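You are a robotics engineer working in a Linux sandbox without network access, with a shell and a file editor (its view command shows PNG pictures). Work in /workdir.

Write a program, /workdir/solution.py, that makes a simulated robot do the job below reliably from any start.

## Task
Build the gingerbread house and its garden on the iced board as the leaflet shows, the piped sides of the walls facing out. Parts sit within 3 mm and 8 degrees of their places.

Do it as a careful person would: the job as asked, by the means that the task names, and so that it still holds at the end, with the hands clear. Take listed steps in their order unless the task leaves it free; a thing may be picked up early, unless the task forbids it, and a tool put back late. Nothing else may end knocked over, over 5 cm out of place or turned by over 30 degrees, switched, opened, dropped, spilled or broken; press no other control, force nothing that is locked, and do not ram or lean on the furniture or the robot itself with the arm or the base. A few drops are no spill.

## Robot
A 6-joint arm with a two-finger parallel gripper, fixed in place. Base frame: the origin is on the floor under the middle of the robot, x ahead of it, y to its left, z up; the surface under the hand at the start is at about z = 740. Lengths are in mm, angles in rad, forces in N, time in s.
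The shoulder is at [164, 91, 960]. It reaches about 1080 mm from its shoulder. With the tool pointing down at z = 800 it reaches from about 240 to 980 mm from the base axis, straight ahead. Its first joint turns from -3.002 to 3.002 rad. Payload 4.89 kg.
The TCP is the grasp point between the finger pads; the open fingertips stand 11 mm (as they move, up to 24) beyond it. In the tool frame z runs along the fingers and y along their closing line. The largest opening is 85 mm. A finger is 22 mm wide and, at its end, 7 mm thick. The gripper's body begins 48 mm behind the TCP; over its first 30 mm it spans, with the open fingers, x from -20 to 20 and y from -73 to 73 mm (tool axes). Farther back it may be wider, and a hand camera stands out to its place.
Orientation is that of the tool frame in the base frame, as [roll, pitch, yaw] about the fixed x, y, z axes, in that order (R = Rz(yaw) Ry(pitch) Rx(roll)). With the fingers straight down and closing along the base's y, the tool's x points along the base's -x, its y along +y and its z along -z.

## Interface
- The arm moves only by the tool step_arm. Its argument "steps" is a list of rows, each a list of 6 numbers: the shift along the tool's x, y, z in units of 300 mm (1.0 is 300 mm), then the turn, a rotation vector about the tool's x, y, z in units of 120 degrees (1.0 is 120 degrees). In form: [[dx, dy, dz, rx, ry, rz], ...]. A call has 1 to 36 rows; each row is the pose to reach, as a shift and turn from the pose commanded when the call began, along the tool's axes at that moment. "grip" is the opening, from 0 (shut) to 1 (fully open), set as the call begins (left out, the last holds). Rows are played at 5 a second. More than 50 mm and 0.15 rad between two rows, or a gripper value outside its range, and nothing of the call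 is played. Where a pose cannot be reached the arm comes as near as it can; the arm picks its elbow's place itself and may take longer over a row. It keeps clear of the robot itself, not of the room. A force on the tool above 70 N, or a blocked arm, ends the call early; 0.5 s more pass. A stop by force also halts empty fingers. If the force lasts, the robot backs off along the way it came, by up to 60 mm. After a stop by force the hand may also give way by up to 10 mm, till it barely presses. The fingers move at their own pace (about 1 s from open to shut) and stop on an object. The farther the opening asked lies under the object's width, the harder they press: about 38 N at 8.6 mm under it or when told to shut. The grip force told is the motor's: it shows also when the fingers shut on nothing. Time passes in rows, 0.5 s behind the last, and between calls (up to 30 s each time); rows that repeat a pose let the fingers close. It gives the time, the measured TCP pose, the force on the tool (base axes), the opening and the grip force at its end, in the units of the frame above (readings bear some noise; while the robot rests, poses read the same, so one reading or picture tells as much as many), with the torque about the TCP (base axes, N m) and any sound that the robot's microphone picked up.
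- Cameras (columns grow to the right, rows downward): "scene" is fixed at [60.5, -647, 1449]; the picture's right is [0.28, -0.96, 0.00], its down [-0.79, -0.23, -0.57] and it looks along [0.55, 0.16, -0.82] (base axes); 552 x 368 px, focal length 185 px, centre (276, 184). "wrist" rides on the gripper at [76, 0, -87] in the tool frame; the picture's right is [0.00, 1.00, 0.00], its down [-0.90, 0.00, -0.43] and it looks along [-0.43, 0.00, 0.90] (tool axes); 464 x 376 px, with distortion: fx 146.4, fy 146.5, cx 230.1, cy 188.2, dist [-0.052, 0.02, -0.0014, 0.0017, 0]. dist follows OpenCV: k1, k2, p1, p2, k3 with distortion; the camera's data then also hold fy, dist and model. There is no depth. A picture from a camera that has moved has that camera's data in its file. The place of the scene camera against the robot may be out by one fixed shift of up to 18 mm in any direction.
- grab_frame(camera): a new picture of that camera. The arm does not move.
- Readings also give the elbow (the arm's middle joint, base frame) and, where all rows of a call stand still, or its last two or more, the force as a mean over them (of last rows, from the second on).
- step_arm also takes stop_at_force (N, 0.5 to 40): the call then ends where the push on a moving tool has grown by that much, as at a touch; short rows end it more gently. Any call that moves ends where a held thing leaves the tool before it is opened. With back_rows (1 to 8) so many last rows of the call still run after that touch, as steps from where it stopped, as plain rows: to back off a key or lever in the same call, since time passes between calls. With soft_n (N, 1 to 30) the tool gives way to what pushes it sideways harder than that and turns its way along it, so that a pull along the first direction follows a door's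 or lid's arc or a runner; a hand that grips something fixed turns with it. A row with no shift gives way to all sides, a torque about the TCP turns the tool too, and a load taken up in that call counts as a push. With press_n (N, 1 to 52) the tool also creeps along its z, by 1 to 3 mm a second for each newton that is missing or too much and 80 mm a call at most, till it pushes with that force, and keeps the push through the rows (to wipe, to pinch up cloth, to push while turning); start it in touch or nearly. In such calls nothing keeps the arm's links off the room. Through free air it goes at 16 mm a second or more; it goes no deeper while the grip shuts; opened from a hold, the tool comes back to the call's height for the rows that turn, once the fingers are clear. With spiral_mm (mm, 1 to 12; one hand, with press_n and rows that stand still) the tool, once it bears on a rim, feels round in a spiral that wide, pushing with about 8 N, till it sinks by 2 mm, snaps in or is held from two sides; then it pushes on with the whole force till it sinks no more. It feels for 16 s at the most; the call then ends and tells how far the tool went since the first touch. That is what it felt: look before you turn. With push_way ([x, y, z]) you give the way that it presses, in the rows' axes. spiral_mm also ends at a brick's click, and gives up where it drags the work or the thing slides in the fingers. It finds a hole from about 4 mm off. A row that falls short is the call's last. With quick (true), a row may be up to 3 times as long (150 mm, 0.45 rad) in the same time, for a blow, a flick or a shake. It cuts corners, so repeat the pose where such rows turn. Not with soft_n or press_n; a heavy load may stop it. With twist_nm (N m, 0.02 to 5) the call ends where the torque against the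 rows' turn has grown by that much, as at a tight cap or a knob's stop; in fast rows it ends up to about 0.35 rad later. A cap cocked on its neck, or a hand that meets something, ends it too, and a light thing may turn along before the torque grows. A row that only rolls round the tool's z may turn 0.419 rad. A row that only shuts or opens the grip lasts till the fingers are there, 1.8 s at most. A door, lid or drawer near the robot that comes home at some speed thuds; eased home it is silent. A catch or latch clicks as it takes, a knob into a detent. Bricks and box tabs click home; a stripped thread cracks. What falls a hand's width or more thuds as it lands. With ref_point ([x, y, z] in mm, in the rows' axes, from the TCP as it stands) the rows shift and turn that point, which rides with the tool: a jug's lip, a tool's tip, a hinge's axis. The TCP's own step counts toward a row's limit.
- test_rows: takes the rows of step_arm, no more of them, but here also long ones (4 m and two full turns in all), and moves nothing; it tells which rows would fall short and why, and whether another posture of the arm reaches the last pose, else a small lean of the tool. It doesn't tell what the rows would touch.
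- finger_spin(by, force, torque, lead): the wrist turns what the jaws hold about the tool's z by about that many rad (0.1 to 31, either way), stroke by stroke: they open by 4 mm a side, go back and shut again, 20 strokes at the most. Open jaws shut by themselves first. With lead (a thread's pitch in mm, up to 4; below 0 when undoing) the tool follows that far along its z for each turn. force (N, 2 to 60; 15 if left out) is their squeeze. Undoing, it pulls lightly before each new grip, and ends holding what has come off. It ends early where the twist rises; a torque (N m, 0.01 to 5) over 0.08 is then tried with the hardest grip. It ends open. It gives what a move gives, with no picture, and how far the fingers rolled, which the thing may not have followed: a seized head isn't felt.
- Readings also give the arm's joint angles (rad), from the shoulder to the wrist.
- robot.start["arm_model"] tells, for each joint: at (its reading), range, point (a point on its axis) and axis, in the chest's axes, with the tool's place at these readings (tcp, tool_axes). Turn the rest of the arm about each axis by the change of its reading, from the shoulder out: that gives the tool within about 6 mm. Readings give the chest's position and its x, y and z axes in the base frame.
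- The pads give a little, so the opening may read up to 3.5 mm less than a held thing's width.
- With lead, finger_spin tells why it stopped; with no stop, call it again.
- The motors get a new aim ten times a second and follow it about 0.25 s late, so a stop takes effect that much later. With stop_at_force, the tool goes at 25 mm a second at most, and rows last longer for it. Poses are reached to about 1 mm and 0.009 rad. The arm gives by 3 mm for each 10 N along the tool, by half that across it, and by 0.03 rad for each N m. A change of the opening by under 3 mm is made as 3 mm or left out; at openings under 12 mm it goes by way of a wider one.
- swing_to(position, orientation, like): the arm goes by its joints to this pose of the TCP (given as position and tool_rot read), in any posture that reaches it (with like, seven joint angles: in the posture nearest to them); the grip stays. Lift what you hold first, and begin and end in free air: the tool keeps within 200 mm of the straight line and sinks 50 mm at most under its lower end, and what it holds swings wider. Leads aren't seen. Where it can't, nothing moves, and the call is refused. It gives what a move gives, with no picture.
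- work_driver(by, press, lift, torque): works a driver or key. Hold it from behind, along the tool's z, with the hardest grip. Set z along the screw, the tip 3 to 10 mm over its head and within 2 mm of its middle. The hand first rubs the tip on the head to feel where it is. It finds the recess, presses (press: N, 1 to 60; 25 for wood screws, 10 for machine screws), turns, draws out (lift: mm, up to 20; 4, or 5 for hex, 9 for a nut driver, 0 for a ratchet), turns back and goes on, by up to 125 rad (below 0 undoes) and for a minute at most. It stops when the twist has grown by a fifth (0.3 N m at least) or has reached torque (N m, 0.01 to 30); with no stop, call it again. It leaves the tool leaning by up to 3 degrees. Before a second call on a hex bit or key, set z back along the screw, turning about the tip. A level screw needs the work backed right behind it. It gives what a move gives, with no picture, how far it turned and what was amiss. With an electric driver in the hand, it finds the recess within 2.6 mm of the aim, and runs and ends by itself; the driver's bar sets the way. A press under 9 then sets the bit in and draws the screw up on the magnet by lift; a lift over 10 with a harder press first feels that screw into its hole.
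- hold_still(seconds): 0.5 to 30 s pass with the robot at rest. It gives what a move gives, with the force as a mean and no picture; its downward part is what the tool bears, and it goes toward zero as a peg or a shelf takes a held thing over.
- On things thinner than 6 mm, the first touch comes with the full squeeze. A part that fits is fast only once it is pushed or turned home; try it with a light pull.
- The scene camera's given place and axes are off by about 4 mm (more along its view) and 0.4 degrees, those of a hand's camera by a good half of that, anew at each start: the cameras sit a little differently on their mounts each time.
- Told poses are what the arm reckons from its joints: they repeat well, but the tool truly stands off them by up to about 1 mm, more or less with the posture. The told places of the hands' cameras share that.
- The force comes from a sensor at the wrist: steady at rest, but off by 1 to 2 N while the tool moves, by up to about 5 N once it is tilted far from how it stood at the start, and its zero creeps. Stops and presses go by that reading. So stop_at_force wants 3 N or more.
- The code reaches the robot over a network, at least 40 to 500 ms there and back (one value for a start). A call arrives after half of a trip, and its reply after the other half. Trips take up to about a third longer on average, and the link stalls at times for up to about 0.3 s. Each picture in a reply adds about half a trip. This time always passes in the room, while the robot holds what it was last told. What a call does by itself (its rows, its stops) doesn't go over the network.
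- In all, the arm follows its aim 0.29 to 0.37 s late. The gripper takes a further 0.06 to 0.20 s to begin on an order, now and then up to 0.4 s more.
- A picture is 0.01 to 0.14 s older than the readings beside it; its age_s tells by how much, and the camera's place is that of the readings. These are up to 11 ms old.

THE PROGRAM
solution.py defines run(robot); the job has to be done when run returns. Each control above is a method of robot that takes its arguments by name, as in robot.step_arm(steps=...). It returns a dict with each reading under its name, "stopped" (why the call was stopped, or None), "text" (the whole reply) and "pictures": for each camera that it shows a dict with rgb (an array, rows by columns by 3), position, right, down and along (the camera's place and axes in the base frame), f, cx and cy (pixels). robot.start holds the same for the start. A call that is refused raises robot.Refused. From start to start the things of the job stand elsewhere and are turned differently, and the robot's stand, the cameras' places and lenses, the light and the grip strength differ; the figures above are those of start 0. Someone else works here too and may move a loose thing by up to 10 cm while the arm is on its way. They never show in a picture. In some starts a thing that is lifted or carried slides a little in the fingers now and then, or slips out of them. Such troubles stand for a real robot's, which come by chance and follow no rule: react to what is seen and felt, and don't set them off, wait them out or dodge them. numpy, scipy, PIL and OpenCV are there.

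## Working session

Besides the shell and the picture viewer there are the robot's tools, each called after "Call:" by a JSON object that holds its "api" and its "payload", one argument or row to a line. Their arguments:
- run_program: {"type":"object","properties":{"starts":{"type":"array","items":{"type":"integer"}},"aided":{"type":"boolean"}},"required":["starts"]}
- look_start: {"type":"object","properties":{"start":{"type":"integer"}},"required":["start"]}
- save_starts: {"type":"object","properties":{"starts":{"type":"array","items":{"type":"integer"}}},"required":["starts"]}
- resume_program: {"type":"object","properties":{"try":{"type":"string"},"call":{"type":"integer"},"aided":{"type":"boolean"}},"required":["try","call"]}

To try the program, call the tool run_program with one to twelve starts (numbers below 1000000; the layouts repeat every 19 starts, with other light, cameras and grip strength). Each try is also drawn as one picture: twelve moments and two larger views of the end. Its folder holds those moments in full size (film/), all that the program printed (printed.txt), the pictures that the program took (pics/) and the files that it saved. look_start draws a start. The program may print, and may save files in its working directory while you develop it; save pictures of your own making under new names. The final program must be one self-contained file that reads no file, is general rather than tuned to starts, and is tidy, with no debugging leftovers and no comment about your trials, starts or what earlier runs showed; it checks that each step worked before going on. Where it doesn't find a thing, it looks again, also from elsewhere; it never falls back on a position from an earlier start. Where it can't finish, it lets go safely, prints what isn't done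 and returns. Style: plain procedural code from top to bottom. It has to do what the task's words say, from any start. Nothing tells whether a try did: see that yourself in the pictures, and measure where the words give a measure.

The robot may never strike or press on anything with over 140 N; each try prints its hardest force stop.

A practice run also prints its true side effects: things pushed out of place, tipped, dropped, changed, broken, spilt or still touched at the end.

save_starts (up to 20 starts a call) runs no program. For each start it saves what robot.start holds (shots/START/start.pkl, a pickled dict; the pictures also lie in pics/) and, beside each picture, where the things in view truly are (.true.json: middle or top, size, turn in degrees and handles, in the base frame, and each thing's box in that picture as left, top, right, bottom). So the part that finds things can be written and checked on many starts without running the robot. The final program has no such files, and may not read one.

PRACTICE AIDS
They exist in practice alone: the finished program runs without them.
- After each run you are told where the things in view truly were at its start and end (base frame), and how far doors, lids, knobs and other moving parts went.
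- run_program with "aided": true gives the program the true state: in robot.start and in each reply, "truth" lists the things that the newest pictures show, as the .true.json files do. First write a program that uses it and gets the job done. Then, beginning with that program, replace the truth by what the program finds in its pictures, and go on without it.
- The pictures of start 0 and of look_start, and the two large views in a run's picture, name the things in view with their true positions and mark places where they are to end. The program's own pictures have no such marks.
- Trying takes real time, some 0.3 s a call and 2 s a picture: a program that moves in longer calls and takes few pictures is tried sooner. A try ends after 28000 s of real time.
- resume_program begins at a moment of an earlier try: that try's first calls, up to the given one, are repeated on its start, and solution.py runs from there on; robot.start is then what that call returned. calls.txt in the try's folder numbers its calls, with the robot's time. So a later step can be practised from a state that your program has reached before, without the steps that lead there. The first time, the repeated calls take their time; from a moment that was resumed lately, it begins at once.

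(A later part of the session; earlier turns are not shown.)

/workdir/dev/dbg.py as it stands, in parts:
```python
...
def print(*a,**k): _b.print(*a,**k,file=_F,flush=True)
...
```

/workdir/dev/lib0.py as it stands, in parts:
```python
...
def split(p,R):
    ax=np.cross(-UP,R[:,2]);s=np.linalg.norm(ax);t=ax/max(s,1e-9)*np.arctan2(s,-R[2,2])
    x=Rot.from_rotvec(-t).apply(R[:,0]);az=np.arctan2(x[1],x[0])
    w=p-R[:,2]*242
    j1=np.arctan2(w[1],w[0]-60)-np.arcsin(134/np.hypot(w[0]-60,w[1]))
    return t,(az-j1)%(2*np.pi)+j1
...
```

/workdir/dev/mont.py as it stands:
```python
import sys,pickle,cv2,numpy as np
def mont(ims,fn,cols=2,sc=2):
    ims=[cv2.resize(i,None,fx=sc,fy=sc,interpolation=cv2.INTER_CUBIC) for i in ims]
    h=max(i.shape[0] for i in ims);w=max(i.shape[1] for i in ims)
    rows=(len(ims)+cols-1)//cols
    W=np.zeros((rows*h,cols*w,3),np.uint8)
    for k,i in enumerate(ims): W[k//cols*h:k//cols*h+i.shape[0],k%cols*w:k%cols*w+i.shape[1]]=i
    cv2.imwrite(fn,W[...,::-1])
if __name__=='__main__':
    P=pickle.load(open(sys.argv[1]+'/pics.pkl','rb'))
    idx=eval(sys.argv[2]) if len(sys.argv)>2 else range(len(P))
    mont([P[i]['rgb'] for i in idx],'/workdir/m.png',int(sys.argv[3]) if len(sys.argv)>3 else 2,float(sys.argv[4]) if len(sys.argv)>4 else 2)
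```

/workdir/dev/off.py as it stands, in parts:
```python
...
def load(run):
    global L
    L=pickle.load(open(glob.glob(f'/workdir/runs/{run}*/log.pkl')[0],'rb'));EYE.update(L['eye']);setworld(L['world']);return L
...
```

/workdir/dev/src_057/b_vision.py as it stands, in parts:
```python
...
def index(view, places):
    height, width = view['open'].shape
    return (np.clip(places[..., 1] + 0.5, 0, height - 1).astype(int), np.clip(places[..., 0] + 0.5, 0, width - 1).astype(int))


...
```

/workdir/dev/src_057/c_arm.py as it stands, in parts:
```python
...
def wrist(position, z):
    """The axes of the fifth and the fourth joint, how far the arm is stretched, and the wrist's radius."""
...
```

Call:
{"api": "run_program", "payload": {
  "starts": [364,365,366,367,368,369,370,371,372,373,374,375]
}}

```text
start 364: the program ran to its end; ended at 932 s after 470 calls; force stops 0; side effects: none; picture: runs/057_start364/film.png
truly, at the start (base frame, mm): iced board middle [426.0, -474.0, 750.0], turned -46.0 degrees; biscuit door middle [555.0, -298.0, 769.0], turned -135.0 degrees; ridge biscuit middle [91.0, -643.0, 762.0], turned -138.0 degrees; biscuit chimney middle [508.0, -213.0, 771.0], turned 49.0 degrees; iced snowman middle [240.0, -577.0, 775.0], turned -138.0 degrees; biscuit wall middle [703.0, -226.0, 777.0], turned -135.0 degrees; doorway gable middle [742.0, -272.0, 789.0], turned -135.0 degrees; roof biscuit middle [586.0, -145.0, 764.0], turned 99.0 degrees; forked tree half middle [647.0, -368.0, 779.0], turned -135.0 degrees; pointed tree half middle [604.0, -326.0, 784.0], turned -135.0 degrees; gingerbread man middle [600.0, -252.0, 778.0], turned -135.0 degrees; biscuit fence middle [671.0, -180.0, 763.0], turned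 -135.0 degrees; pink lollipop middle [432.0, -249.0, 762.0], turned -34.0 degrees; biscuit wall middle [161.0, -722.0, 777.0], turned -138.0 degrees; window gable middle [205.0, -763.0, 789.0], turned -138.0 degrees; roof biscuit middle [94.0, -540.0, 764.0], turned 135.0 degrees
truly, at the end (base frame, mm): iced board middle [426.0, -474.0, 750.0], turned -46.0 degrees; biscuit door middle [430.0, -498.0, 775.0], turned -136.0 degrees; ridge biscuit middle [462.0, -440.0, 852.0], turned -136.0 degrees; biscuit chimney middle [462.0, -439.0, 873.0], turned -46.0 degrees; iced snowman middle [482.0, -576.0, 781.0], turned -46.0 degrees; biscuit wall middle [488.0, -467.0, 783.0], turned 44.0 degrees; doorway gable middle [433.0, -468.0, 805.0], turned -46.0 degrees; roof biscuit middle [489.0, -467.0, 836.0], turned 44.0 degrees; forked tree half middle [546.0, -512.0, 785.0], turned 134.0 degrees; pointed tree half middle [546.0, -513.0, 800.0], turned -137.0 degrees; gingerbread man middle [342.0, -452.0, 784.0], turned 134.0 degrees; biscuit fence middle [288.0, -475.0, 769.0], turned 135.0 degrees; pink lollipop middle [336.0, -525.0, 775.0], turned 76.0 degrees; biscuit wall middle [436.0, -412.0, 783.0], turned -136.0 degrees; window gable middle [491.0, -412.0, 805.0], turned 134.0 degrees; roof biscuit middle [437.0, -413.0, 836.0], turned -136.0 degrees
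The house and its garden are built.

start 365: the program ran to its end; ended at 964 s after 467 calls; force stops 0; side effects: none; picture: runs/057_start365/film.png
truly, at the start (base frame, mm): iced board middle [457.0, -425.0, 750.0], turned -133.0 degrees; biscuit door middle [625.0, -209.0, 769.0], turned -133.0 degrees; ridge biscuit middle [128.0, -626.0, 762.0], turned -133.0 degrees; biscuit chimney middle [536.0, -157.0, 771.0], turned 32.0 degrees; iced snowman middle [271.0, -548.0, 775.0], turned -133.0 degrees; biscuit wall middle [771.0, -133.0, 777.0], turned -133.0 degrees; doorway gable middle [811.0, -177.0, 789.0], turned -133.0 degrees; roof biscuit middle [624.0, -52.0, 764.0], turned 97.0 degrees; forked tree half middle [720.0, -276.0, 779.0], turned -133.0 degrees; pointed tree half middle [676.0, -236.0, 784.0], turned -133.0 degrees; gingerbread man middle [669.0, -162.0, 778.0], turned -133.0 degrees; biscuit fence middle [737.0, -88.0, 763.0], turned -133.0 degrees; pink lollipop middle [423.0, -192.0, 746.0], turned -58.0 degrees; biscuit wall middle [204.0, -698.0, 777.0], turned -133.0 degrees; window gable middle [251.0, -736.0, 789.0], turned -133.0 degrees; roof biscuit middle [72.0, -560.0, 764.0], turned 68.0 degrees
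truly, at the end (base frame, mm): iced board middle [457.0, -425.0, 750.0], turned -133.0 degrees; ridge biscuit middle [493.0, -459.0, 852.0], turned -44.0 degrees; biscuit chimney middle [492.0, -458.0, 872.0], turned 47.0 degrees; iced snowman middle [358.0, -485.0, 781.0], turned -133.0 degrees; doorway gable middle [464.0, -431.0, 805.0], turned -133.0 degrees; roof biscuit middle [519.0, -431.0, 836.0], turned 136.0 degrees; forked tree half middle [576.0, -386.0, 785.0], turned -134.0 degrees; pointed tree half middle [576.0, -387.0, 800.0], turned 137.0 degrees; gingerbread man middle [476.0, -339.0, 784.0], turned -134.0 degrees; biscuit fence middle [450.0, -287.0, 769.0], turned -134.0 degrees; pink lollipop middle [366.0, -373.0, 775.0], turned -20.0 degrees; window gable middle [522.0, -486.0, 805.0], turned 46.0 degrees; roof biscuit middle [467.0, -485.0, 836.0], turned 136.0 degrees; forked tree half middle [425.0, -545.0, 785.0], turned -134.0 degrees; pointed tree half middle [425.0, -546.0, 800.0], turned -43.0 degrees; gingerbread man middle [382.0, -440.0, 784.0], turned -134.0 degrees
The house and its garden are built.

start 366: the program ran to its end; ended at 1143 s after 474 calls; force stops 0; side effects: none; picture: runs/057_start366/film.png
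truly, at the start (base frame, mm): iced board middle [551.0, -604.0, 750.0], turned -135.0 degrees; biscuit door middle [628.0, -359.0, 769.0], turned -135.0 degrees; ridge biscuit middle [156.0, -742.0, 762.0], turned -135.0 degrees; biscuit chimney middle [539.0, -241.0, 771.0], turned -22.0 degrees; iced snowman middle [301.0, -668.0, 775.0], turned -135.0 degrees; biscuit wall middle [776.0, -289.0, 777.0], turned -135.0 degrees; doorway gable middle [815.0, -335.0, 789.0], turned -135.0 degrees; roof biscuit middle [666.0, -144.0, 764.0], turned -99.0 degrees; forked tree half middle [720.0, -430.0, 779.0], turned -135.0 degrees; pointed tree half middle [677.0, -388.0, 784.0], turned -135.0 degrees; gingerbread man middle [674.0, -313.0, 778.0], turned -135.0 degrees; biscuit fence middle [745.0, -243.0, 763.0], turned -135.0 degrees; biscuit wall middle [230.0, -817.0, 777.0], turned -135.0 degrees; window gable middle [276.0, -856.0, 789.0], turned -135.0 degrees; roof biscuit middle [69.0, -712.0, 764.0], turned 148.0 degrees; forked tree half middle [371.0, -760.0, 779.0], turned -135.0 degrees
truly, at the end (base frame, mm): iced board middle [551.0, -604.0, 750.0], turned -135.0 degrees; ridge biscuit middle [587.0, -640.0, 852.0], turned -45.0 degrees; biscuit chimney middle [586.0, -640.0, 873.0], turned 45.0 degrees; iced snowman middle [450.0, -661.0, 781.0], turned -135.0 degrees; doorway gable middle [558.0, -611.0, 805.0], turned -135.0 degrees; roof biscuit middle [613.0, -613.0, 836.0], turned -46.0 degrees; forked tree half middle [672.0, -569.0, 785.0], turned -136.0 degrees; pointed tree half middle [673.0, -569.0, 800.0], turned 135.0 degrees; gingerbread man middle [573.0, -519.0, 784.0], turned -135.0 degrees; biscuit fence middle [549.0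, -466.0, 769.0], turned -135.0 degrees; pink lollipop middle [500.0, -515.0, 775.0], turned -119.0 degrees; window gable middle [614.0, -668.0, 805.0], turned 45.0 degrees; roof biscuit middle [560.0, -666.0, 836.0], turned 134.0 degrees; forked tree half middle [515.0, -724.0, 785.0], turned -135.0 degrees; pointed tree half middle [516.0, -725.0, 800.0], turned -45.0 degrees; gingerbread man middle [476.0, -615.0, 784.0], turned -135.0 degrees
The house and its garden are built.

start 367: the program ran to its end; ended at 1096 s after 467 calls; force stops 0; side effects: none; picture: runs/057_start367/film.png
truly, at the start (base frame, mm): iced board middle [469.0, -363.0, 750.0], turned -135.0 degrees; biscuit door middle [639.0, -161.0, 769.0], turned -126.0 degrees; ridge biscuit middle [120.0, -563.0, 762.0], turned -133.0 degrees; biscuit chimney middle [855.0, -179.0, 751.0], turned 152.0 degrees; iced snowman middle [262.0, -483.0, 775.0], turned -133.0 degrees; biscuit wall middle [775.0, -68.0, 777.0], turned -126.0 degrees; doorway gable middle [820.0, -107.0, 789.0], turned -126.0 degrees; roof biscuit middle [641.0, 45.0, 764.0], turned 1.0 degrees; forked tree half middle [741.0, -216.0, 779.0], turned -126.0 degrees; pointed tree half middle [693.0, -181.0, 784.0], turned -126.0 degrees; gingerbread man middle [677.0, -108.0, 778.0], turned -126.0 degrees; biscuit fence middle [736.0, -27.0, 763.0], turned -126.0 degrees; pink lollipop middle [546.0, -21.0, 746.0], turned -46.0 degrees; biscuit wall middle [198.0, -634.0, 777.0], turned -133.0 degrees; window gable middle [245.0, -671.0, 789.0], turned -133.0 degrees; roof biscuit middle [77.0, -524.0, 764.0], turned -133.0 degrees
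truly, at the end (base frame, mm): iced board middle [469.0, -363.0, 750.0], turned -135.0 degrees; biscuit door middle [445.0, -367.0, 775.0], turned 135.0 degrees; ridge biscuit middle [504.0, -398.0, 852.0], turned -45.0 degrees; biscuit chimney middle [504.0, -399.0, 873.0], turned 45.0 degrees; iced snowman middle [368.0, -421.0, 781.0], turned -135.0 degrees; biscuit wall middle [531.0, -372.0, 783.0], turned 135.0 degrees; doorway gable middle [477.0, -370.0, 805.0], turned -135.0 degrees; roof biscuit middle [531.0, -372.0, 836.0], turned -46.0 degrees; forked tree half middle [589.0, -327.0, 785.0], turned -136.0 degrees; pointed tree half middle [589.0, -328.0, 800.0], turned 134.0 degrees; gingerbread man middle [490.0, -278.0, 784.0], turned -135.0 degrees; biscuit fence middle [465.0, -225.0, 769.0], turned -136.0 degrees; pink lollipop middle [416.0, -274.0, 775.0], turned 81.0 degrees; biscuit wall middle [477.0, -425.0, 783.0], turned -45.0 degrees; window gable middle [532.0, -427.0, 805.0], turned 45.0 degrees; roof biscuit middle [477.0, -424.0, 836.0], turned -46.0 degrees
The house and its garden are built.

start 368: the program ran to its end; ended at 1083 s after 479 calls; force stops 0; side effects: none; picture: runs/057_start368/film.png
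truly, at the start (base frame, mm): iced board middle [443.0, -522.0, 750.0], turned 138.0 degrees; biscuit door middle [510.0, -304.0, 769.0], turned -142.0 degrees; ridge biscuit middle [88.0, -727.0, 762.0], turned -131.0 degrees; biscuit chimney middle [619.0, -91.0, 771.0], turned -3.0 degrees; iced snowman middle [228.0, -644.0, 775.0], turned -131.0 degrees; biscuit wall middle [666.0, -252.0, 777.0], turned -142.0 degrees; doorway gable middle [699.0, -302.0, 789.0], turned -142.0 degrees; roof biscuit middle [520.0, -144.0, 764.0], turned -75.0 degrees; forked tree half middle [593.0, -385.0, 779.0], turned -142.0 degrees; pointed tree half middle [556.0, -338.0, 784.0], turned -142.0 degrees; gingerbread man middle [561.0, -264.0, 778.0], turned -142.0 degrees; biscuit fence middle [640.0, -202.0, 763.0], turned -142.0 degrees; pink lollipop middle [454.0, -208.0, 769.0], turned -142.0 degrees; biscuit wall middle [167.0, -797.0, 777.0], turned -131.0 degrees; window gable middle [215.0, -833.0, 789.0], turned -131.0 degrees; roof biscuit middle [-5.0, -666.0, 761.0], turned -129.0 degrees
truly, at the end (base frame, mm): iced board middle [443.0, -522.0, 750.0], turned 138.0 degrees; ridge biscuit middle [409.0, -559.0, 852.0], turned -131.0 degrees; biscuit chimney middle [409.0, -559.0, 873.0], turned -42.0 degrees; iced snowman middle [378.0, -425.0, 781.0], turned -42.0 degrees; biscuit wall middle [438.0, -585.0, 783.0], turned 48.0 degrees; doorway gable middle [435.0, -530.0, 805.0], turned 138.0 degrees; roof biscuit middle [437.0, -584.0, 836.0], turned -132.0 degrees; forked tree half middle [485.0, -640.0, 785.0], turned 138.0 degrees; pointed tree half middle [485.0, -640.0, 800.0], turned -132.0 degrees; gingerbread man middle [426.0, -448.0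, 784.0], turned 138.0 degrees; biscuit fence middle [438.0, -384.0, 769.0], turned 138.0 degrees; pink lollipop middle [488.0, -429.0, 775.0], turned -153.0 degrees; window gable middle [382.0, -589.0, 805.0], turned -42.0 degrees; roof biscuit middle [381.0, -534.0, 836.0], turned -132.0 degrees; forked tree half middle [320.0, -494.0, 785.0], turned -42.0 degrees; pointed tree half middle [321.0, -494.0, 800.0], turned -132.0 degrees
The house and its garden are built.

start 369: the program ran to its end; ended at 1036 s after 479 calls; force stops 0; side effects: none; picture: runs/057_start369/film.png
truly, at the start (base frame, mm): iced board middle [439.0, -403.0, 750.0], turned -138.0 degrees; biscuit door middle [566.0, -185.0, 769.0], turned -142.0 degrees; ridge biscuit middle [80.0, -594.0, 762.0], turned -137.0 degrees; biscuit chimney middle [683.0, -308.0, 751.0], turned -64.0 degrees; iced snowman middle [227.0, -525.0, 775.0], turned -137.0 degrees; biscuit wall middle [722.0, -133.0, 777.0], turned -142.0 degrees; doorway gable middle [755.0, -183.0, 789.0], turned -142.0 degrees; roof biscuit middle [585.0, -38.0, 764.0], turned 176.0 degrees; forked tree half middle [649.0, -266.0, 779.0], turned -142.0 degrees; pointed tree half middle [612.0, -219.0, 784.0], turned -142.0 degrees; gingerbread man middle [617.0, -145.0, 778.0], turned -142.0 degrees; biscuit fence middle [695.0, -83.0, 763.0], turned -142.0 degrees; pink lollipop middle [510.0, -90.0, 769.0], turned -142.0 degrees; biscuit wall middle [151.0, -671.0, 777.0], turned -137.0 degrees; window gable middle [196.0, -711.0, 789.0], turned -137.0 degrees; roof biscuit middle [57.0, -516.0, 764.0], turned 55.0 degrees
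truly, at the end (base frame, mm): iced board middle [439.0, -403.0, 750.0], turned -138.0 degrees; biscuit door middle [415.0, -405.0, 775.0], turned 132.0 degrees; ridge biscuit middle [472.0, -440.0, 851.0], turned -48.0 degrees; biscuit chimney middle [472.0, -440.0, 872.0], turned -138.0 degrees; iced snowman middle [336.0, -455.0, 781.0], turned -138.0 degrees; doorway gable middle [445.0, -410.0, 805.0], turned -138.0 degrees; roof biscuit middle [500.0, -415.0, 836.0], turned 132.0 degrees; forked tree half middle [561.0, -374.0, 785.0], turned -138.0 degrees; pointed tree half middle [560.0, -374.0, 800.0], turned 132.0 degrees; gingerbread man middle [464.0, -319.0, 784.0], turned -138.0 degrees; biscuit fence middle [442.0, -265.0, 769.0], turned -138.0 degrees; pink lollipop middle [391.0, -311.0, 775.0], turned -175.0 degrees; biscuit wall middle [444.0, -465.0, 783.0], turned -48.0 degrees; window gable middle [499.0, -469.0, 805.0], turned 42.0 degrees; roof biscuit middle [444.0, -465.0, 836.0], turned 132.0 degrees; forked tree half middle [397.0, -521.0, 785.0], turned -138.0 degrees
The house and its garden are built.

start 370: the program ran to its end; ended at 936 s after 479 calls; force stops 0; side effects: none; picture: runs/057_start370/film.png
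truly, at the start (base frame, mm): iced board middle [599.0, -533.0, 750.0], turned -50.0 degrees; biscuit door middle [669.0, -328.0, 769.0], turned -137.0 degrees; ridge biscuit middle [229.0, -710.0, 762.0], turned -131.0 degrees; biscuit chimney middle [737.0, -228.0, 771.0], turned -145.0 degrees; iced snowman middle [369.0, -626.0, 775.0], turned -131.0 degrees; biscuit wall middle [820.0, -263.0, 777.0], turned -137.0 degrees; doorway gable middle [857.0, -310.0, 789.0], turned -137.0 degrees; roof biscuit middle [783.0, -108.0, 764.0], turned 94.0 degrees; forked tree half middle [758.0, -402.0, 779.0], turned -137.0 degrees; pointed tree half middle [718.0, -358.0, 784.0], turned -137.0 degrees; gingerbread man middle [717.0, -284.0, 778.0], turned -137.0 degrees; biscuit fence middle [790.0, -216.0, 763.0], turned -137.0 degrees; pink lollipop middle [605.0, -237.0, 769.0], turned -137.0 degrees; biscuit wall middle [308.0, -779.0, 777.0], turned -131.0 degrees; window gable middle [356.0, -815.0, 789.0], turned -131.0 degrees; roof biscuit middle [186.0, -671.0, 764.0], turned -131.0 degrees
truly, at the end (base frame, mm): iced board middle [599.0, -533.0, 750.0], turned -50.0 degrees; biscuit door middle [601.0, -556.0, 775.0], turned -140.0 degrees; ridge biscuit middle [636.0, -501.0, 851.0], turned -140.0 degrees; biscuit chimney middle [636.0, -501.0, 872.0], turned 130.0 degrees; iced snowman middle [648.0, -638.0, 781.0], turned -50.0 degrees; doorway gable middle [606.0, -527.0, 805.0], turned -50.0 degrees; roof biscuit middle [661.0, -530.0, 836.0], turned 40.0 degrees; forked tree half middle [715.0, -578.0, 785.0], turned 130.0 degrees; pointed tree half middle [715.0, -578.0, 800.0], turned -140.0 degrees; gingerbread man middle [516.0, -505.0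, 784.0], turned 131.0 degrees; biscuit fence middle [461.0, -525.0, 769.0], turned 130.0 degrees; pink lollipop middle [506.0, -578.0, 775.0], turned -157.0 degrees; window gable middle [667.0, -475.0, 805.0], turned 130.0 degrees; roof biscuit middle [613.0, -472.0, 836.0], turned -140.0 degrees; forked tree half middle [574.0, -410.0, 785.0], turned -50.0 degrees; pointed tree half middle [574.0, -410.0, 800.0], turned -140.0 degrees
The house and its garden are built.

start 371: the program ran to its end; ended at 1227 s after 556 calls; force stops 0; side effects: none; picture: runs/057_start371/film.png
truly, at the start (base frame, mm): iced board middle [618.0, -501.0, 750.0], turned 129.0 degrees; biscuit door middle [658.0, -249.0, 769.0], turned -134.0 degrees; ridge biscuit middle [218.0, -630.0, 762.0], turned -129.0 degrees; biscuit chimney middle [750.0, -57.0, 771.0], turned 59.0 degrees; iced snowman middle [354.0, -540.0, 775.0], turned -129.0 degrees; biscuit wall middle [806.0, -176.0, 777.0], turned -134.0 degrees; doorway gable middle [845.0, -221.0, 789.0], turned -134.0 degrees; roof biscuit middle [646.0, -49.0, 764.0], turned -114.0 degrees; forked tree half middle [752.0, -318.0, 779.0], turned -134.0 degrees; pointed tree half middle [708.0, -277.0, 784.0], turned -134.0 degrees; gingerbread man middle [704.0, -202.0, 778.0], turned -134.0 degrees; biscuit fence middle [773.0, -130.0, 763.0], turned -134.0 degrees; pink lollipop middle [529.0, -162.0, 746.0], turned 152.0 degrees; biscuit wall middle [300.0, -696.0, 777.0], turned -129.0 degrees; window gable middle [350.0, -729.0, 789.0], turned -129.0 degrees; roof biscuit middle [145.0, -576.0, 764.0], turned -117.0 degrees
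truly, at the end (base frame, mm): iced board middle [618.0, -501.0, 750.0], turned 129.0 degrees; ridge biscuit middle [579.0, -531.0, 852.0], turned -141.0 degrees; biscuit chimney middle [579.0, -531.0, 873.0], turned -52.0 degrees; iced snowman middle [570.0, -395.0, 781.0], turned -51.0 degrees; biscuit wall middle [603.0, -562.0, 783.0], turned 39.0 degrees; doorway gable middle [610.0, -507.0, 805.0], turned 129.0 degrees; roof biscuit middle [602.0, -561.0, 836.0], turned -141.0 degrees; forked tree half middle [640.0, -624.0, 785.0], turned 129.0 degrees; pointed tree half middle [640.0, -624.0, 800.0], turned -141.0 degrees; gingerbread man middle [614.0, -424.0, 784.0], turned 128.0 degrees; biscuit fence middle [637.0, -364.0, 769.0], turned 129.0 degrees; pink lollipop middle [712.0, -458.0, 775.0], turned 53.0 degrees; biscuit wall middle [556.0, -502.0, 783.0], turned -141.0 degrees; window gable middle [548.0, -557.0, 805.0], turned -51.0 degrees; roof biscuit middle [556.0, -502.0, 836.0], turned -141.0 degrees; forked tree half middle [502.0, -453.0, 785.0], turned -51.0 degrees
The house and its garden are built.

start 372: the program ran to its end; ended at 1022 s after 478 calls; force stops 0; side effects: none; picture: runs/057_start372/film.png
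truly, at the start (base frame, mm): iced board middle [513.0, -407.0, 750.0], turned -131.0 degrees; biscuit door middle [634.0, -212.0, 769.0], turned -133.0 degrees; ridge biscuit middle [170.0, -621.0, 762.0], turned -131.0 degrees; biscuit chimney middle [535.0, -140.0, 771.0], turned -44.0 degrees; iced snowman middle [310.0, -538.0, 775.0], turned -131.0 degrees; biscuit wall middle [780.0, -137.0, 777.0], turned -133.0 degrees; doorway gable middle [820.0, -182.0, 789.0], turned -133.0 degrees; roof biscuit middle [651.0, -71.0, 764.0], turned 39.0 degrees; forked tree half middle [728.0, -280.0, 779.0], turned -133.0 degrees; pointed tree half middle [684.0, -239.0, 784.0], turned -133.0 degrees; gingerbread man middle [678.0, -165.0, 778.0], turned -133.0 degrees; biscuit fence middle [747.0, -92.0, 763.0], turned -133.0 degrees; pink lollipop middle [525.0, -88.0, 746.0], turned -41.0 degrees; biscuit wall middle [249.0, -690.0, 777.0], turned -131.0 degrees; window gable middle [298.0, -726.0, 789.0], turned -131.0 degrees; roof biscuit middle [133.0, -527.0, 764.0], turned 138.0 degrees
truly, at the end (base frame, mm): iced board middle [513.0, -407.0, 750.0], turned -131.0 degrees; biscuit door middle [490.0, -412.0, 775.0], turned 140.0 degrees; ridge biscuit middle [550.0, -440.0, 852.0], turned -41.0 degrees; biscuit chimney middle [550.0, -439.0, 872.0], turned -131.0 degrees; iced snowman middle [416.0, -472.0, 781.0], turned -131.0 degrees; biscuit wall middle [575.0, -411.0, 783.0], turned 139.0 degrees; doorway gable middle [519.0, -413.0, 805.0], turned -131.0 degrees; roof biscuit middle [574.0, -411.0, 836.0], turned -41.0 degrees; forked tree half middle [630.0, -363.0, 785.0], turned -131.0 degrees; pointed tree half middle [631.0, -364.0,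 800.0], turned 139.0 degrees; gingerbread man middle [528.0, -321.0, 784.0], turned -131.0 degrees; biscuit fence middle [500.0, -270.0, 769.0], turned -131.0 degrees; pink lollipop middle [455.0, -322.0, 775.0], turned 16.0 degrees; window gable middle [580.0, -466.0, 805.0], turned 49.0 degrees; roof biscuit middle [526.0, -469.0, 836.0], turned 139.0 degrees; forked tree half middle [485.0, -529.0, 785.0], turned -131.0 degrees
The house and its garden are built.

start 373: the program ran to its end; ended at 900 s after 481 calls; force stops 0; side effects: none; picture: runs/057_start373/film.png
truly, at the start (base frame, mm): iced board middle [575.0, -469.0, 750.0], turned -135.0 degrees; biscuit door middle [689.0, -278.0, 769.0], turned -138.0 degrees; ridge biscuit middle [245.0, -676.0, 762.0], turned -136.0 degrees; biscuit chimney middle [595.0, -203.0, 771.0], turned 51.0 degrees; iced snowman middle [391.0, -605.0, 775.0], turned -136.0 degrees; biscuit wall middle [841.0, -215.0, 777.0], turned -138.0 degrees; doorway gable middle [877.0, -263.0, 789.0], turned -138.0 degrees; roof biscuit middle [768.0, -76.0, 764.0], turned 87.0 degrees; forked tree half middle [777.0, -354.0, 779.0], turned -138.0 degrees; pointed tree half middle [737.0, -309.0, 784.0], turned -138.0 degrees; gingerbread man middle [737.0, -235.0, 778.0], turned -138.0 degrees; biscuit fence middle [811.0, -168.0, 763.0], turned -138.0 degrees; pink lollipop middle [626.0, -187.0, 769.0], turned -138.0 degrees; biscuit wall middle [317.0, -752.0, 777.0], turned -136.0 degrees; window gable middle [362.0, -792.0, 789.0], turned -136.0 degrees; roof biscuit middle [144.0, -641.0, 764.0], turned 56.0 degrees
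truly, at the end (base frame, mm): iced board middle [575.0, -469.0, 750.0], turned -135.0 degrees; ridge biscuit middle [610.0, -504.0, 852.0], turned -45.0 degrees; biscuit chimney middle [609.0, -503.0, 873.0], turned 45.0 degrees; iced snowman middle [474.0, -527.0, 781.0], turned -135.0 degrees; doorway gable middle [582.0, -475.0, 805.0], turned -135.0 degrees; roof biscuit middle [636.0, -477.0, 836.0], turned 135.0 degrees; forked tree half middle [695.0, -434.0, 785.0], turned -135.0 degrees; pointed tree half middle [695.0, -434.0, 800.0], turned 135.0 degrees; gingerbread man middle [596.0, -384.0, 784.0], turned -135.0 degrees; biscuit fence middle [571.0, -330.0, 769.0], turned -135.0 degrees; pink lollipop middle [523.0, -380.0, 775.0], turned -153.0 degrees; window gable middle [638.0, -532.0, 805.0], turned 45.0 degrees; roof biscuit middle [584.0, -531.0, 836.0], turned 135.0 degrees; forked tree half middle [539.0, -589.0, 785.0], turned -135.0 degrees; pointed tree half middle [539.0, -589.0, 800.0], turned -44.0 degrees; gingerbread man middle [499.0, -480.0, 784.0], turned -135.0 degrees
The house and its garden are built.

start 374: the program ran to its end; ended at 1160 s after 526 calls; force stops 0; side effects: none; picture: runs/057_start374/film.png
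truly, at the start (base frame, mm): iced board middle [469.0, -433.0, 750.0], turned -135.0 degrees; biscuit door middle [596.0, -240.0, 769.0], turned -131.0 degrees; ridge biscuit middle [125.0, -610.0, 762.0], turned -135.0 degrees; biscuit chimney middle [725.0, -390.0, 750.0], turned 179.0 degrees; biscuit wall middle [739.0, -159.0, 777.0], turned -131.0 degrees; doorway gable middle [781.0, -202.0, 789.0], turned -131.0 degrees; roof biscuit middle [565.0, -155.0, 764.0], turned 49.0 degrees; forked tree half middle [693.0, -304.0, 779.0], turned -131.0 degrees; pointed tree half middle [647.0, -265.0, 784.0], turned -131.0 degrees; gingerbread man middle [639.0, -191.0, 778.0], turned -131.0 degrees; biscuit fence middle [704.0, -115.0, 763.0], turned -131.0 degrees; pink lollipop middle [706.0, -23.0, 753.0], turned 97.0 degrees; biscuit wall middle [199.0, -684.0, 777.0], turned -135.0 degrees; window gable middle [245.0, -723.0, 789.0], turned -135.0 degrees; roof biscuit middle [83.0, -569.0, 764.0], turned -135.0 degrees; forked tree half middle [340.0, -627.0, 779.0], turned -135.0 degrees
truly, at the end (base frame, mm): iced board middle [469.0, -433.0, 750.0], turned -135.0 degrees; biscuit door middle [446.0, -437.0, 775.0], turned 135.0 degrees; ridge biscuit middle [503.0, -469.0, 851.0], turned -45.0 degrees; biscuit chimney middle [504.0, -468.0, 872.0], turned -135.0 degrees; iced snowman middle [368.0, -491.0, 781.0], turned -135.0 degrees; biscuit wall middle [531.0, -442.0, 783.0], turned 135.0 degrees; doorway gable middle [475.0, -440.0, 805.0], turned -135.0 degrees; roof biscuit middle [530.0, -442.0, 836.0], turned -45.0 degrees; forked tree half middle [589.0, -398.0, 785.0], turned -135.0 degrees; pointed tree half middle [588.0, -399.0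, 800.0], turned 135.0 degrees; gingerbread man middle [489.0, -349.0, 784.0], turned -135.0 degrees; biscuit fence middle [465.0, -296.0, 769.0], turned -135.0 degrees; pink lollipop middle [416.0, -344.0, 775.0], turned 21.0 degrees; biscuit wall middle [477.0, -495.0, 783.0], turned -45.0 degrees; window gable middle [532.0, -497.0, 805.0], turned 45.0 degrees; roof biscuit middle [477.0, -495.0, 836.0], turned -45.0 degrees
The house and its garden are built.

start 375: the program ran to its end; ended at 982 s after 486 calls; force stops 0; side effects: none; picture: runs/057_start375/film.png
truly, at the start (base frame, mm): iced board middle [581.0, -476.0, 750.0], turned -137.0 degrees; biscuit door middle [703.0, -284.0, 769.0], turned -133.0 degrees; ridge biscuit middle [229.0, -672.0, 762.0], turned -136.0 degrees; biscuit chimney middle [722.0, -217.0, 771.0], turned 138.0 degrees; iced snowman middle [376.0, -601.0, 775.0], turned -136.0 degrees; biscuit wall middle [848.0, -207.0, 777.0], turned -133.0 degrees; doorway gable middle [889.0, -252.0, 789.0], turned -133.0 degrees; roof biscuit middle [734.0, -59.0, 764.0], turned -12.0 degrees; forked tree half middle [797.0, -351.0, 779.0], turned -133.0 degrees; pointed tree half middle [753.0, -310.0, 784.0], turned -133.0 degrees; gingerbread man middle [747.0, -236.0, 778.0], turned -133.0 degrees; biscuit fence middle [815.0, -163.0, 763.0], turned -133.0 degrees; pink lollipop middle [561.0, -221.0, 746.0], turned 82.0 degrees; biscuit wall middle [302.0, -748.0, 777.0], turned -136.0 degrees; window gable middle [347.0, -788.0, 789.0], turned -136.0 degrees; roof biscuit middle [160.0, -612.0, 764.0], turned -122.0 degrees
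truly, at the end (base frame, mm): iced board middle [581.0, -476.0, 750.0], turned -137.0 degrees; biscuit door middle [558.0, -479.0, 775.0], turned 133.0 degrees; ridge biscuit middle [614.0, -512.0, 852.0], turned -47.0 degrees; biscuit chimney middle [614.0, -512.0, 872.0], turned 43.0 degrees; iced snowman middle [480.0, -530.0, 781.0], turned -137.0 degrees; biscuit wall middle [643.0, -486.0, 783.0], turned 133.0 degrees; doorway gable middle [588.0, -483.0, 805.0], turned -137.0 degrees; roof biscuit middle [643.0, -487.0, 836.0], turned -47.0 degrees; forked tree half middle [702.0, -444.0, 785.0], turned -137.0 degrees; pointed tree half middle [703.0, -444.0, 800.0], turned 133.0 degrees; gingerbread man middle [605.0, -391.0, 784.0], turned -137.0 degrees; biscuit fence middle [583.0, -338.0, 769.0], turned -137.0 degrees; pink lollipop middle [494.0, -421.0, 775.0], turned 76.0 degrees; biscuit wall middle [587.0, -538.0, 783.0], turned -47.0 degrees; window gable middle [642.0, -542.0, 805.0], turned 43.0 degrees; roof biscuit middle [588.0, -538.0, 836.0], turned -47.0 degrees
The house and its garden are built.
```

```bash
cd /workdir; cmp solution.py runs/057_start375/solution.py && cat dev/src/[a-z]_*.py | cmp - solution.py && echo "solution.py = the file that ran = dev/src"; ls runs/057_start371; ls runs/057_start371/pics | tail -4; ls runs/057_start371/film; head -5 runs/057_start371/calls.txt; cat runs/057_start371/printed.txt
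cat > /tmp/meas.py <<'E'
import numpy as np
# end truth as printed by run 057: board first, then name x y z yaw
T={
364:"426 -474 -46;door 430 -498 775 -136;ridge 462 -440 852 -136;chim 462 -439 873 -46;snow 482 -576 781 -46;wall 488 -467 783 44;dg 433 -468 805 -46;roof 489 -467 836 44;fork 546 -512 785 134;point 546 -513 800 -137;man 342 -452 784 134;fence 288 -475 769 135;lolli 336 -525 775 0;wall 436 -412 783 -136;wg 491 -412 805 134;roof 437 -413 836 -136",
365:"457 -425 -133;ridge 493 -459 852 -44;chim 492 -458 872 47;snow 358 -485 781 -133;dg 464 -431 805 -133;roof 519 -431 836 136;fork 576 -386 785 -134;point 576 -387 800 137;man 476 -339 784 -134;fence 450 -287 769 -134;lolli 366 -373 775 0;wg 522 -486 805 46;roof 467 -485 836 136;fork 425 -545 785 -134;point 425 -546 800 -43;man 382 -440 784 -134",
366:"551 -604 -135;ridge 587 -640 852 -45;chim 586 -640 873 45;snow 450 -661 781 -135;dg 558 -611 805 -135;roof 613 -613 836 -46;fork 672 -569 785 -136;point 673 -569 800 135;man 573 -519 784 -135;fence 549 -466 769 -135;lolli 500 -515 775 0;wg 614 -668 805 45;roof 560 -666 836 134;fork 515 -724 785 -135;point 516 -725 800 -45;man 476 -615 784 -135",
367:"469 -363 -135;door 445 -367 775 135;ridge 504 -398 852 -45;chim 504 -399 873 45;snow 368 -421 781 -135;wall 531 -372 783 135;dg 477 -370 805 -135;roof 531 -372 836 -46;fork 589 -327 785 -136;point 589 -328 800 134;man 490 -278 784 -135;fence 465 -225 769 -136;lolli 416 -274 775 0;wall 477 -425 783 -45;wg 532 -427 805 45;roof 477 -424 836 -46",
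368:"443 -522 138;ridge 409 -559 852 -131;chim 409 -559 873 -42;snow 378 -425 781 -42;wall 438 -585 783 48;dg 435 -530 805 138;roof 437 -584 836 -132;fork 485 -640 785 138;point 485 -640 800 -132;man 426 -448 784 138;fence 438 -384 769 138;lolli 488 -429 775 0;wg 382 -589 805 -42;roof 381 -534 836 -132;fork 320 -494 785 -42;point 321 -494 800 -132",
369:"439 -403 -138;door 415 -405 775 132;ridge 472 -440 851 -48;chim 472 -440 872 -138;snow 336 -455 781 -138;dg 445 -410 805 -138;roof 500 -415 836 132;fork 561 -374 785 -138;point 560 -374 800 132;man 464 -319 784 -138;fence 442 -265 769 -138;lolli 391 -311 775 0;wall 444 -465 783 -48;wg 499 -469 805 42;roof 444 -465 836 132;fork 397 -521 785 -138",
370:"599 -533 -50;door 601 -556 775 -140;ridge 636 -501 851 -140;chim 636 -501 872 130;snow 648 -638 781 -50;dg 606 -527 805 -50;roof 661 -530 836 40;fork 715 -578 785 130;point 715 -578 800 -140;man 516 -505 784 131;fence 461 -525 769 130;lolli 506 -578 775 0;wg 667 -475 805 130;roof 613 -472 836 -140;fork 574 -410 785 -50;point 574 -410 800 -140",
371:"618 -501 129;ridge 579 -531 852 -141;chim 579 -531 873 -52;snow 570 -395 781 -51;wall 603 -562 783 39;dg 610 -507 805 129;roof 602 -561 836 -141;fork 640 -624 785 129;point 640 -624 800 -141;man 614 -424 784 128;fence 637 -364 769 129;lolli 712 -458 775 0;wall 556 -502 783 -141;wg 548 -557 805 -51;roof 556 -502 836 -141;fork 502 -453 785 -51",
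372:"513 -407 -131;door 490 -412 775 140;ridge 550 -440 852 -41;chim 550 -439 872 -131;snow 416 -472 781 -131;wall 575 -411 783 139;dg 519 -413 805 -131;roof 574 -411 836 -41;fork 630 -363 785 -131;point 631 -364 800 139;man 528 -321 784 -131;fence 500 -270 769 -131;lolli 455 -322 775 0;wg 580 -466 805 49;roof 526 -469 836 139;fork 485 -529 785 -131",
373:"575 -469 -135;ridge 610 -504 852 -45;chim 609 -503 873 45;snow 474 -527 781 -135;dg 582 -475 805 -135;roof 636 -477 836 135;fork 695 -434 785 -135;point 695 -434 800 135;man 596 -384 784 -135;fence 571 -330 769 -135;lolli 523 -380 775 0;wg 638 -532 805 45;roof 584 -531 836 135;fork 539 -589 785 -135;point 539 -589 800 -44;man 499 -480 784 -135",
374:"469 -433 -135;door 446 -437 775 135;ridge 503 -469 851 -45;chim 504 -468 872 -135;snow 368 -491 781 -135;wall 531 -442 783 135;dg 475 -440 805 -135;roof 530 -442 836 -45;fork 589 -398 785 -135;point 588 -399 800 135;man 489 -349 784 -135;fence 465 -296 769 -135;lolli 416 -344 775 0;wall 477 -495 783 -45;wg 532 -497 805 45;roof 477 -495 836 -45",
375:"581 -476 -137;door 558 -479 775 133;ridge 614 -512 852 -47;chim 614 -512 872 43;snow 480 -530 781 -137;wall 643 -486 783 133;dg 588 -483 805 -137;roof 643 -487 836 -47;fork 702 -444 785 -137;point 703 -444 800 133;man 605 -391 784 -137;fence 583 -338 769 -137;lolli 494 -421 775 0;wall 587 -538 783 -47;wg 642 -542 805 43;roof 588 -538 836 -47"}
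G={'door':[(19,-14,775,90)],'ridge':[(0,50,851,90)],'chim':[(0,50,872,0)],'snow':[(112,-30,781.5,0)],'wall':[(38,50,783,90),(-38,50,783,-90)],
'dg':[(0,10,805,0)],'wg':[(0,90,805,180)],'roof':[(36.6,50,836.4,90),(-36.6,50,836.4,90)],'fork':[(110,60,785,0),(-110,60,785,0)],'point':[(110,60,800,90),(-110,60,800,90)],
'man':[(62,-45,784,0),(-75,-45,784,0)],'fence':[(95,-100,769,0),(-95,-100,769,0)],'lolli':[(26,-100,775,0),(-26,-100,775,0)]}
for s,t in T.items():
    b,*ps=t.split(';'); bx,by,a=map(float,b.split()); c,n=np.cos(np.radians(a)),np.sin(np.radians(a)); out=[]
    for p in ps:
        k,*v=p.split(); x,y,z,w=map(float,v); q=np.array([c*(x-bx)+n*(y-by),-n*(x-bx)+c*(y-by),z])
        g=min(G[k],key=lambda g:np.linalg.norm(q-g[:3])); m=360 if k in('wall','dg','wg') else 180
        out.append((round(float(np.linalg.norm(q-g[:3])),1),k,0 if k=='lolli' else abs((w-a-g[3]+m/2)%m-m/2)))
    print(s,len(ps),'parts; worst mm',max(out)[:2],'worst turn',max(o[2] for o in out))
E
python3 /tmp/meas.py
```

```text
solution.py = the file that ran = dev/src
calls.txt
film
film.png
pics
printed.txt
solution.py
603_wrist.json
603_wrist.png
605_wrist.json
605_wrist.png
00_0s.png
01_33s.png
02_113s.png
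03_163s.png
04_232s.png
05_294s.png
06_413s.png
07_514s.png
08_710s.png
09_880s.png
10_1140s.png
11_1227s.png
1 4.7 s step_arm
2 5.0 s grab_frame
3 9.2 s step_arm
4 9.6 s grab_frame
5 12.7 s step_arm
The house and its garden are built.
364 15 parts; worst mm (2.2, 'roof') worst turn 1.0
365 15 parts; worst mm (2.8, 'lolli') worst turn 1.0
366 15 parts; worst mm (1.8, 'point') worst turn 1.0
367 15 parts; worst mm (1.5, 'roof') worst turn 1.0
368 15 parts; worst mm (2.9, 'lolli') worst turn 1.0
369 15 parts; worst mm (1.4, 'roof') worst turn 0.0
370 15 parts; worst mm (1.3, 'ridge') worst turn 1.0
371 15 parts; worst mm (2.1, 'roof') worst turn 1.0
372 15 parts; worst mm (1.8, 'roof') worst turn 1.0
373 15 parts; worst mm (2.2, 'chim') worst turn 1.0
374 15 parts; worst mm (1.8, 'point') worst turn 0.0
375 15 parts; worst mm (1.6, 'ridge') worst turn 0.0
```

```bash
cd /workdir; python3 - <<'E'
import glob,cv2,numpy as np
ims=[]
for s in range(364,376):
    fs=sorted(glob.glob(f'runs/057_start{s}/pics/*wrist*.png'))
    im=cv2.imread(fs[-3])[:290,30:434]; im=np.clip(im*(150/np.percentile(im,85)),0,255).astype(np.uint8)
    cv2.putText(im,f'{s} ({len(fs)} pics)',(4,16),0,.55,(0,255,255),2); ims.append(im)
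cv2.imwrite('m.png',np.vstack([np.hstack(ims[i:i+4]) for i in range(0,12,4)]))
E
```

```text
(no output)
```

View /workdir/m.png

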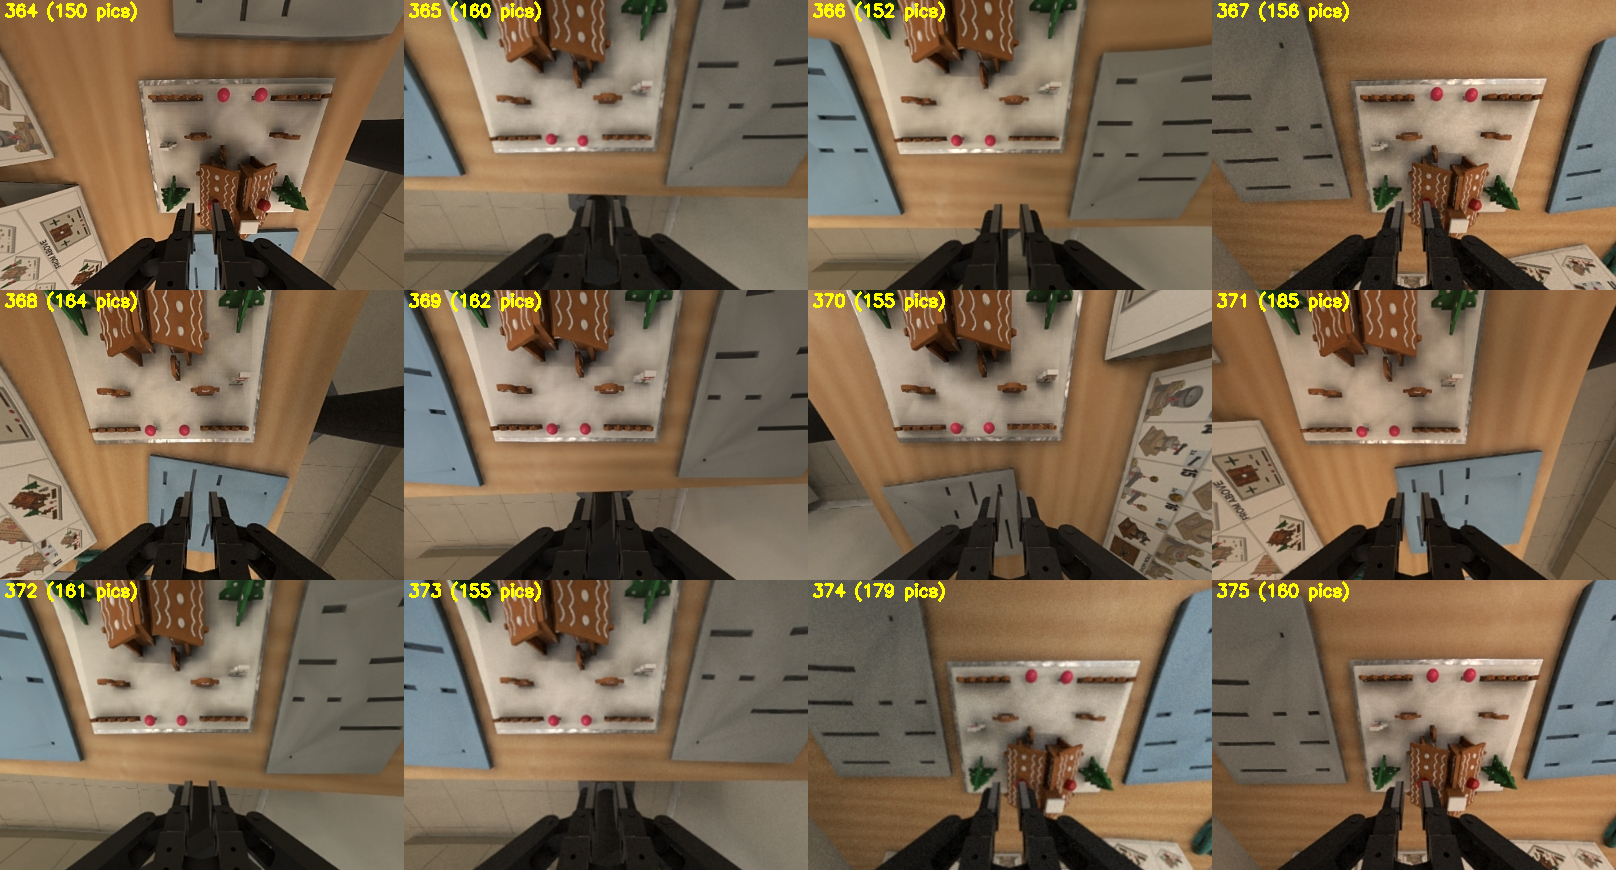

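```bash
cd /workdir; cat > /tmp/a.py <<'E'
exec(open('dev/off.py').read())
exec(open('/tmp/meas.py').read().split('for s,t in T')[0])
# board pose refined by least squares over all listed parts but the lollipop (removes most of the rounding of the board's figures)
from scipy.optimize import least_squares
for s in (365,368):
    b,*ps=T[s].split(';'); b0=np.array(list(map(float,b.split())))
    def loc(b,x,y): c,n=np.cos(np.radians(b[2])),np.sin(np.radians(b[2])); return np.array([c*(x-b[0])+n*(y-b[1]),-n*(x-b[0])+c*(y-b[1])])
    R=[(p.split()[0],*map(float,p.split()[1:3])) for p in ps]
    def err(b,k,x,y): q=loc(b,x,y); return min((q-g[:2] for g in G[k]),key=np.linalg.norm)
    f=least_squares(lambda b:np.concatenate([err(b,*r) for r in R if r[0] not in('lolli','roof')]+[b[:2]-b0[:2]]),b0).x
    print(s,'board',f,'lollipop off',[round(float(np.linalg.norm(err(f,*r))),1) for r in R if r[0]=='lolli'])
for s in range(364,376):
    js=sorted(glob.glob(f'runs/057_start{s}/pics/*wrist.json'))
    zs=[(os.path.basename(j)[:3],json.load(open(j))['position'][2]) for j in js]
    print(s,'high looks:',[n for n,z in zs[10:] if abs(z-1030)<5 or z>1120])
E
python3 /tmp/a.py
```

```text
365 board [ 456.85 -424.59 -133.47] lollipop off [1.7]
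368 board [ 442.38 -522.07  138.39] lollipop off [1.7]
364 high looks: ['248', '313', '334', '510', '512', '514', '516']
365 high looks: ['250', '252', '254', '256', '264', '325', '345', '507', '509', '511', '513']
366 high looks: ['319', '342', '451', '453', '455', '457', '516', '518', '520', '523']
367 high looks: ['321', '341', '446', '448', '450', '452', '509', '511', '513', '515']
368 high looks: ['074', '325', '345', '517', '519', '521', '523']
369 high looks: ['245', '247', '249', '251', '258', '260', '262', '264', '276', '337', '357', '520', '522', '524', '526']
370 high looks: ['256', '317', '520', '522', '524', '526']
371 high looks: ['247', '311', '332', '453', '455', '461', '463', '465', '467', '524', '526', '537', '539', '549', '551', '553', '555', '599', '601', '603', '605']
372 high looks: ['258', '319', '339', '520', '522', '524', '526']
373 high looks: ['325', '346', '521', '523', '525', '527']
374 high looks: ['193', '195', '206', '208', '211', '213', '379', '381', '401', '566', '568', '570', '573']
375 high looks: ['307', '327', '525', '527', '529', '531']
```

```bash
cd /workdir; python3 - <<'E'
import glob,cv2,os,numpy as np
rows=[]
for s,n in ((365,250),(366,451),(367,446),(369,245),(369,258),(371,453),(371,524),(374,193)):
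    fs=sorted(glob.glob(f'runs/057_start{s}/pics/*wrist.png')); k=[int(os.path.basename(f)[:3]) for f in fs].index(n); ims=[]
    for f in fs[k-4:k+2]:
        im=cv2.imread(f)[30:300,62:402]; im=np.clip(im*(150/np.percentile(im,85)),0,255).astype(np.uint8); im=cv2.resize(im,(290,230),interpolation=cv2.INTER_AREA)
        cv2.putText(im,f'{s}/{os.path.basename(f)[:3]}',(4,16),0,.55,(0,255,255),2); ims.append(im)
    rows.append(np.hstack(ims))
cv2.imwrite('m.png',np.vstack(rows[:4])); cv2.imwrite('m2.png',np.vstack(rows[4:]))
E
```

```text
(no output)
```

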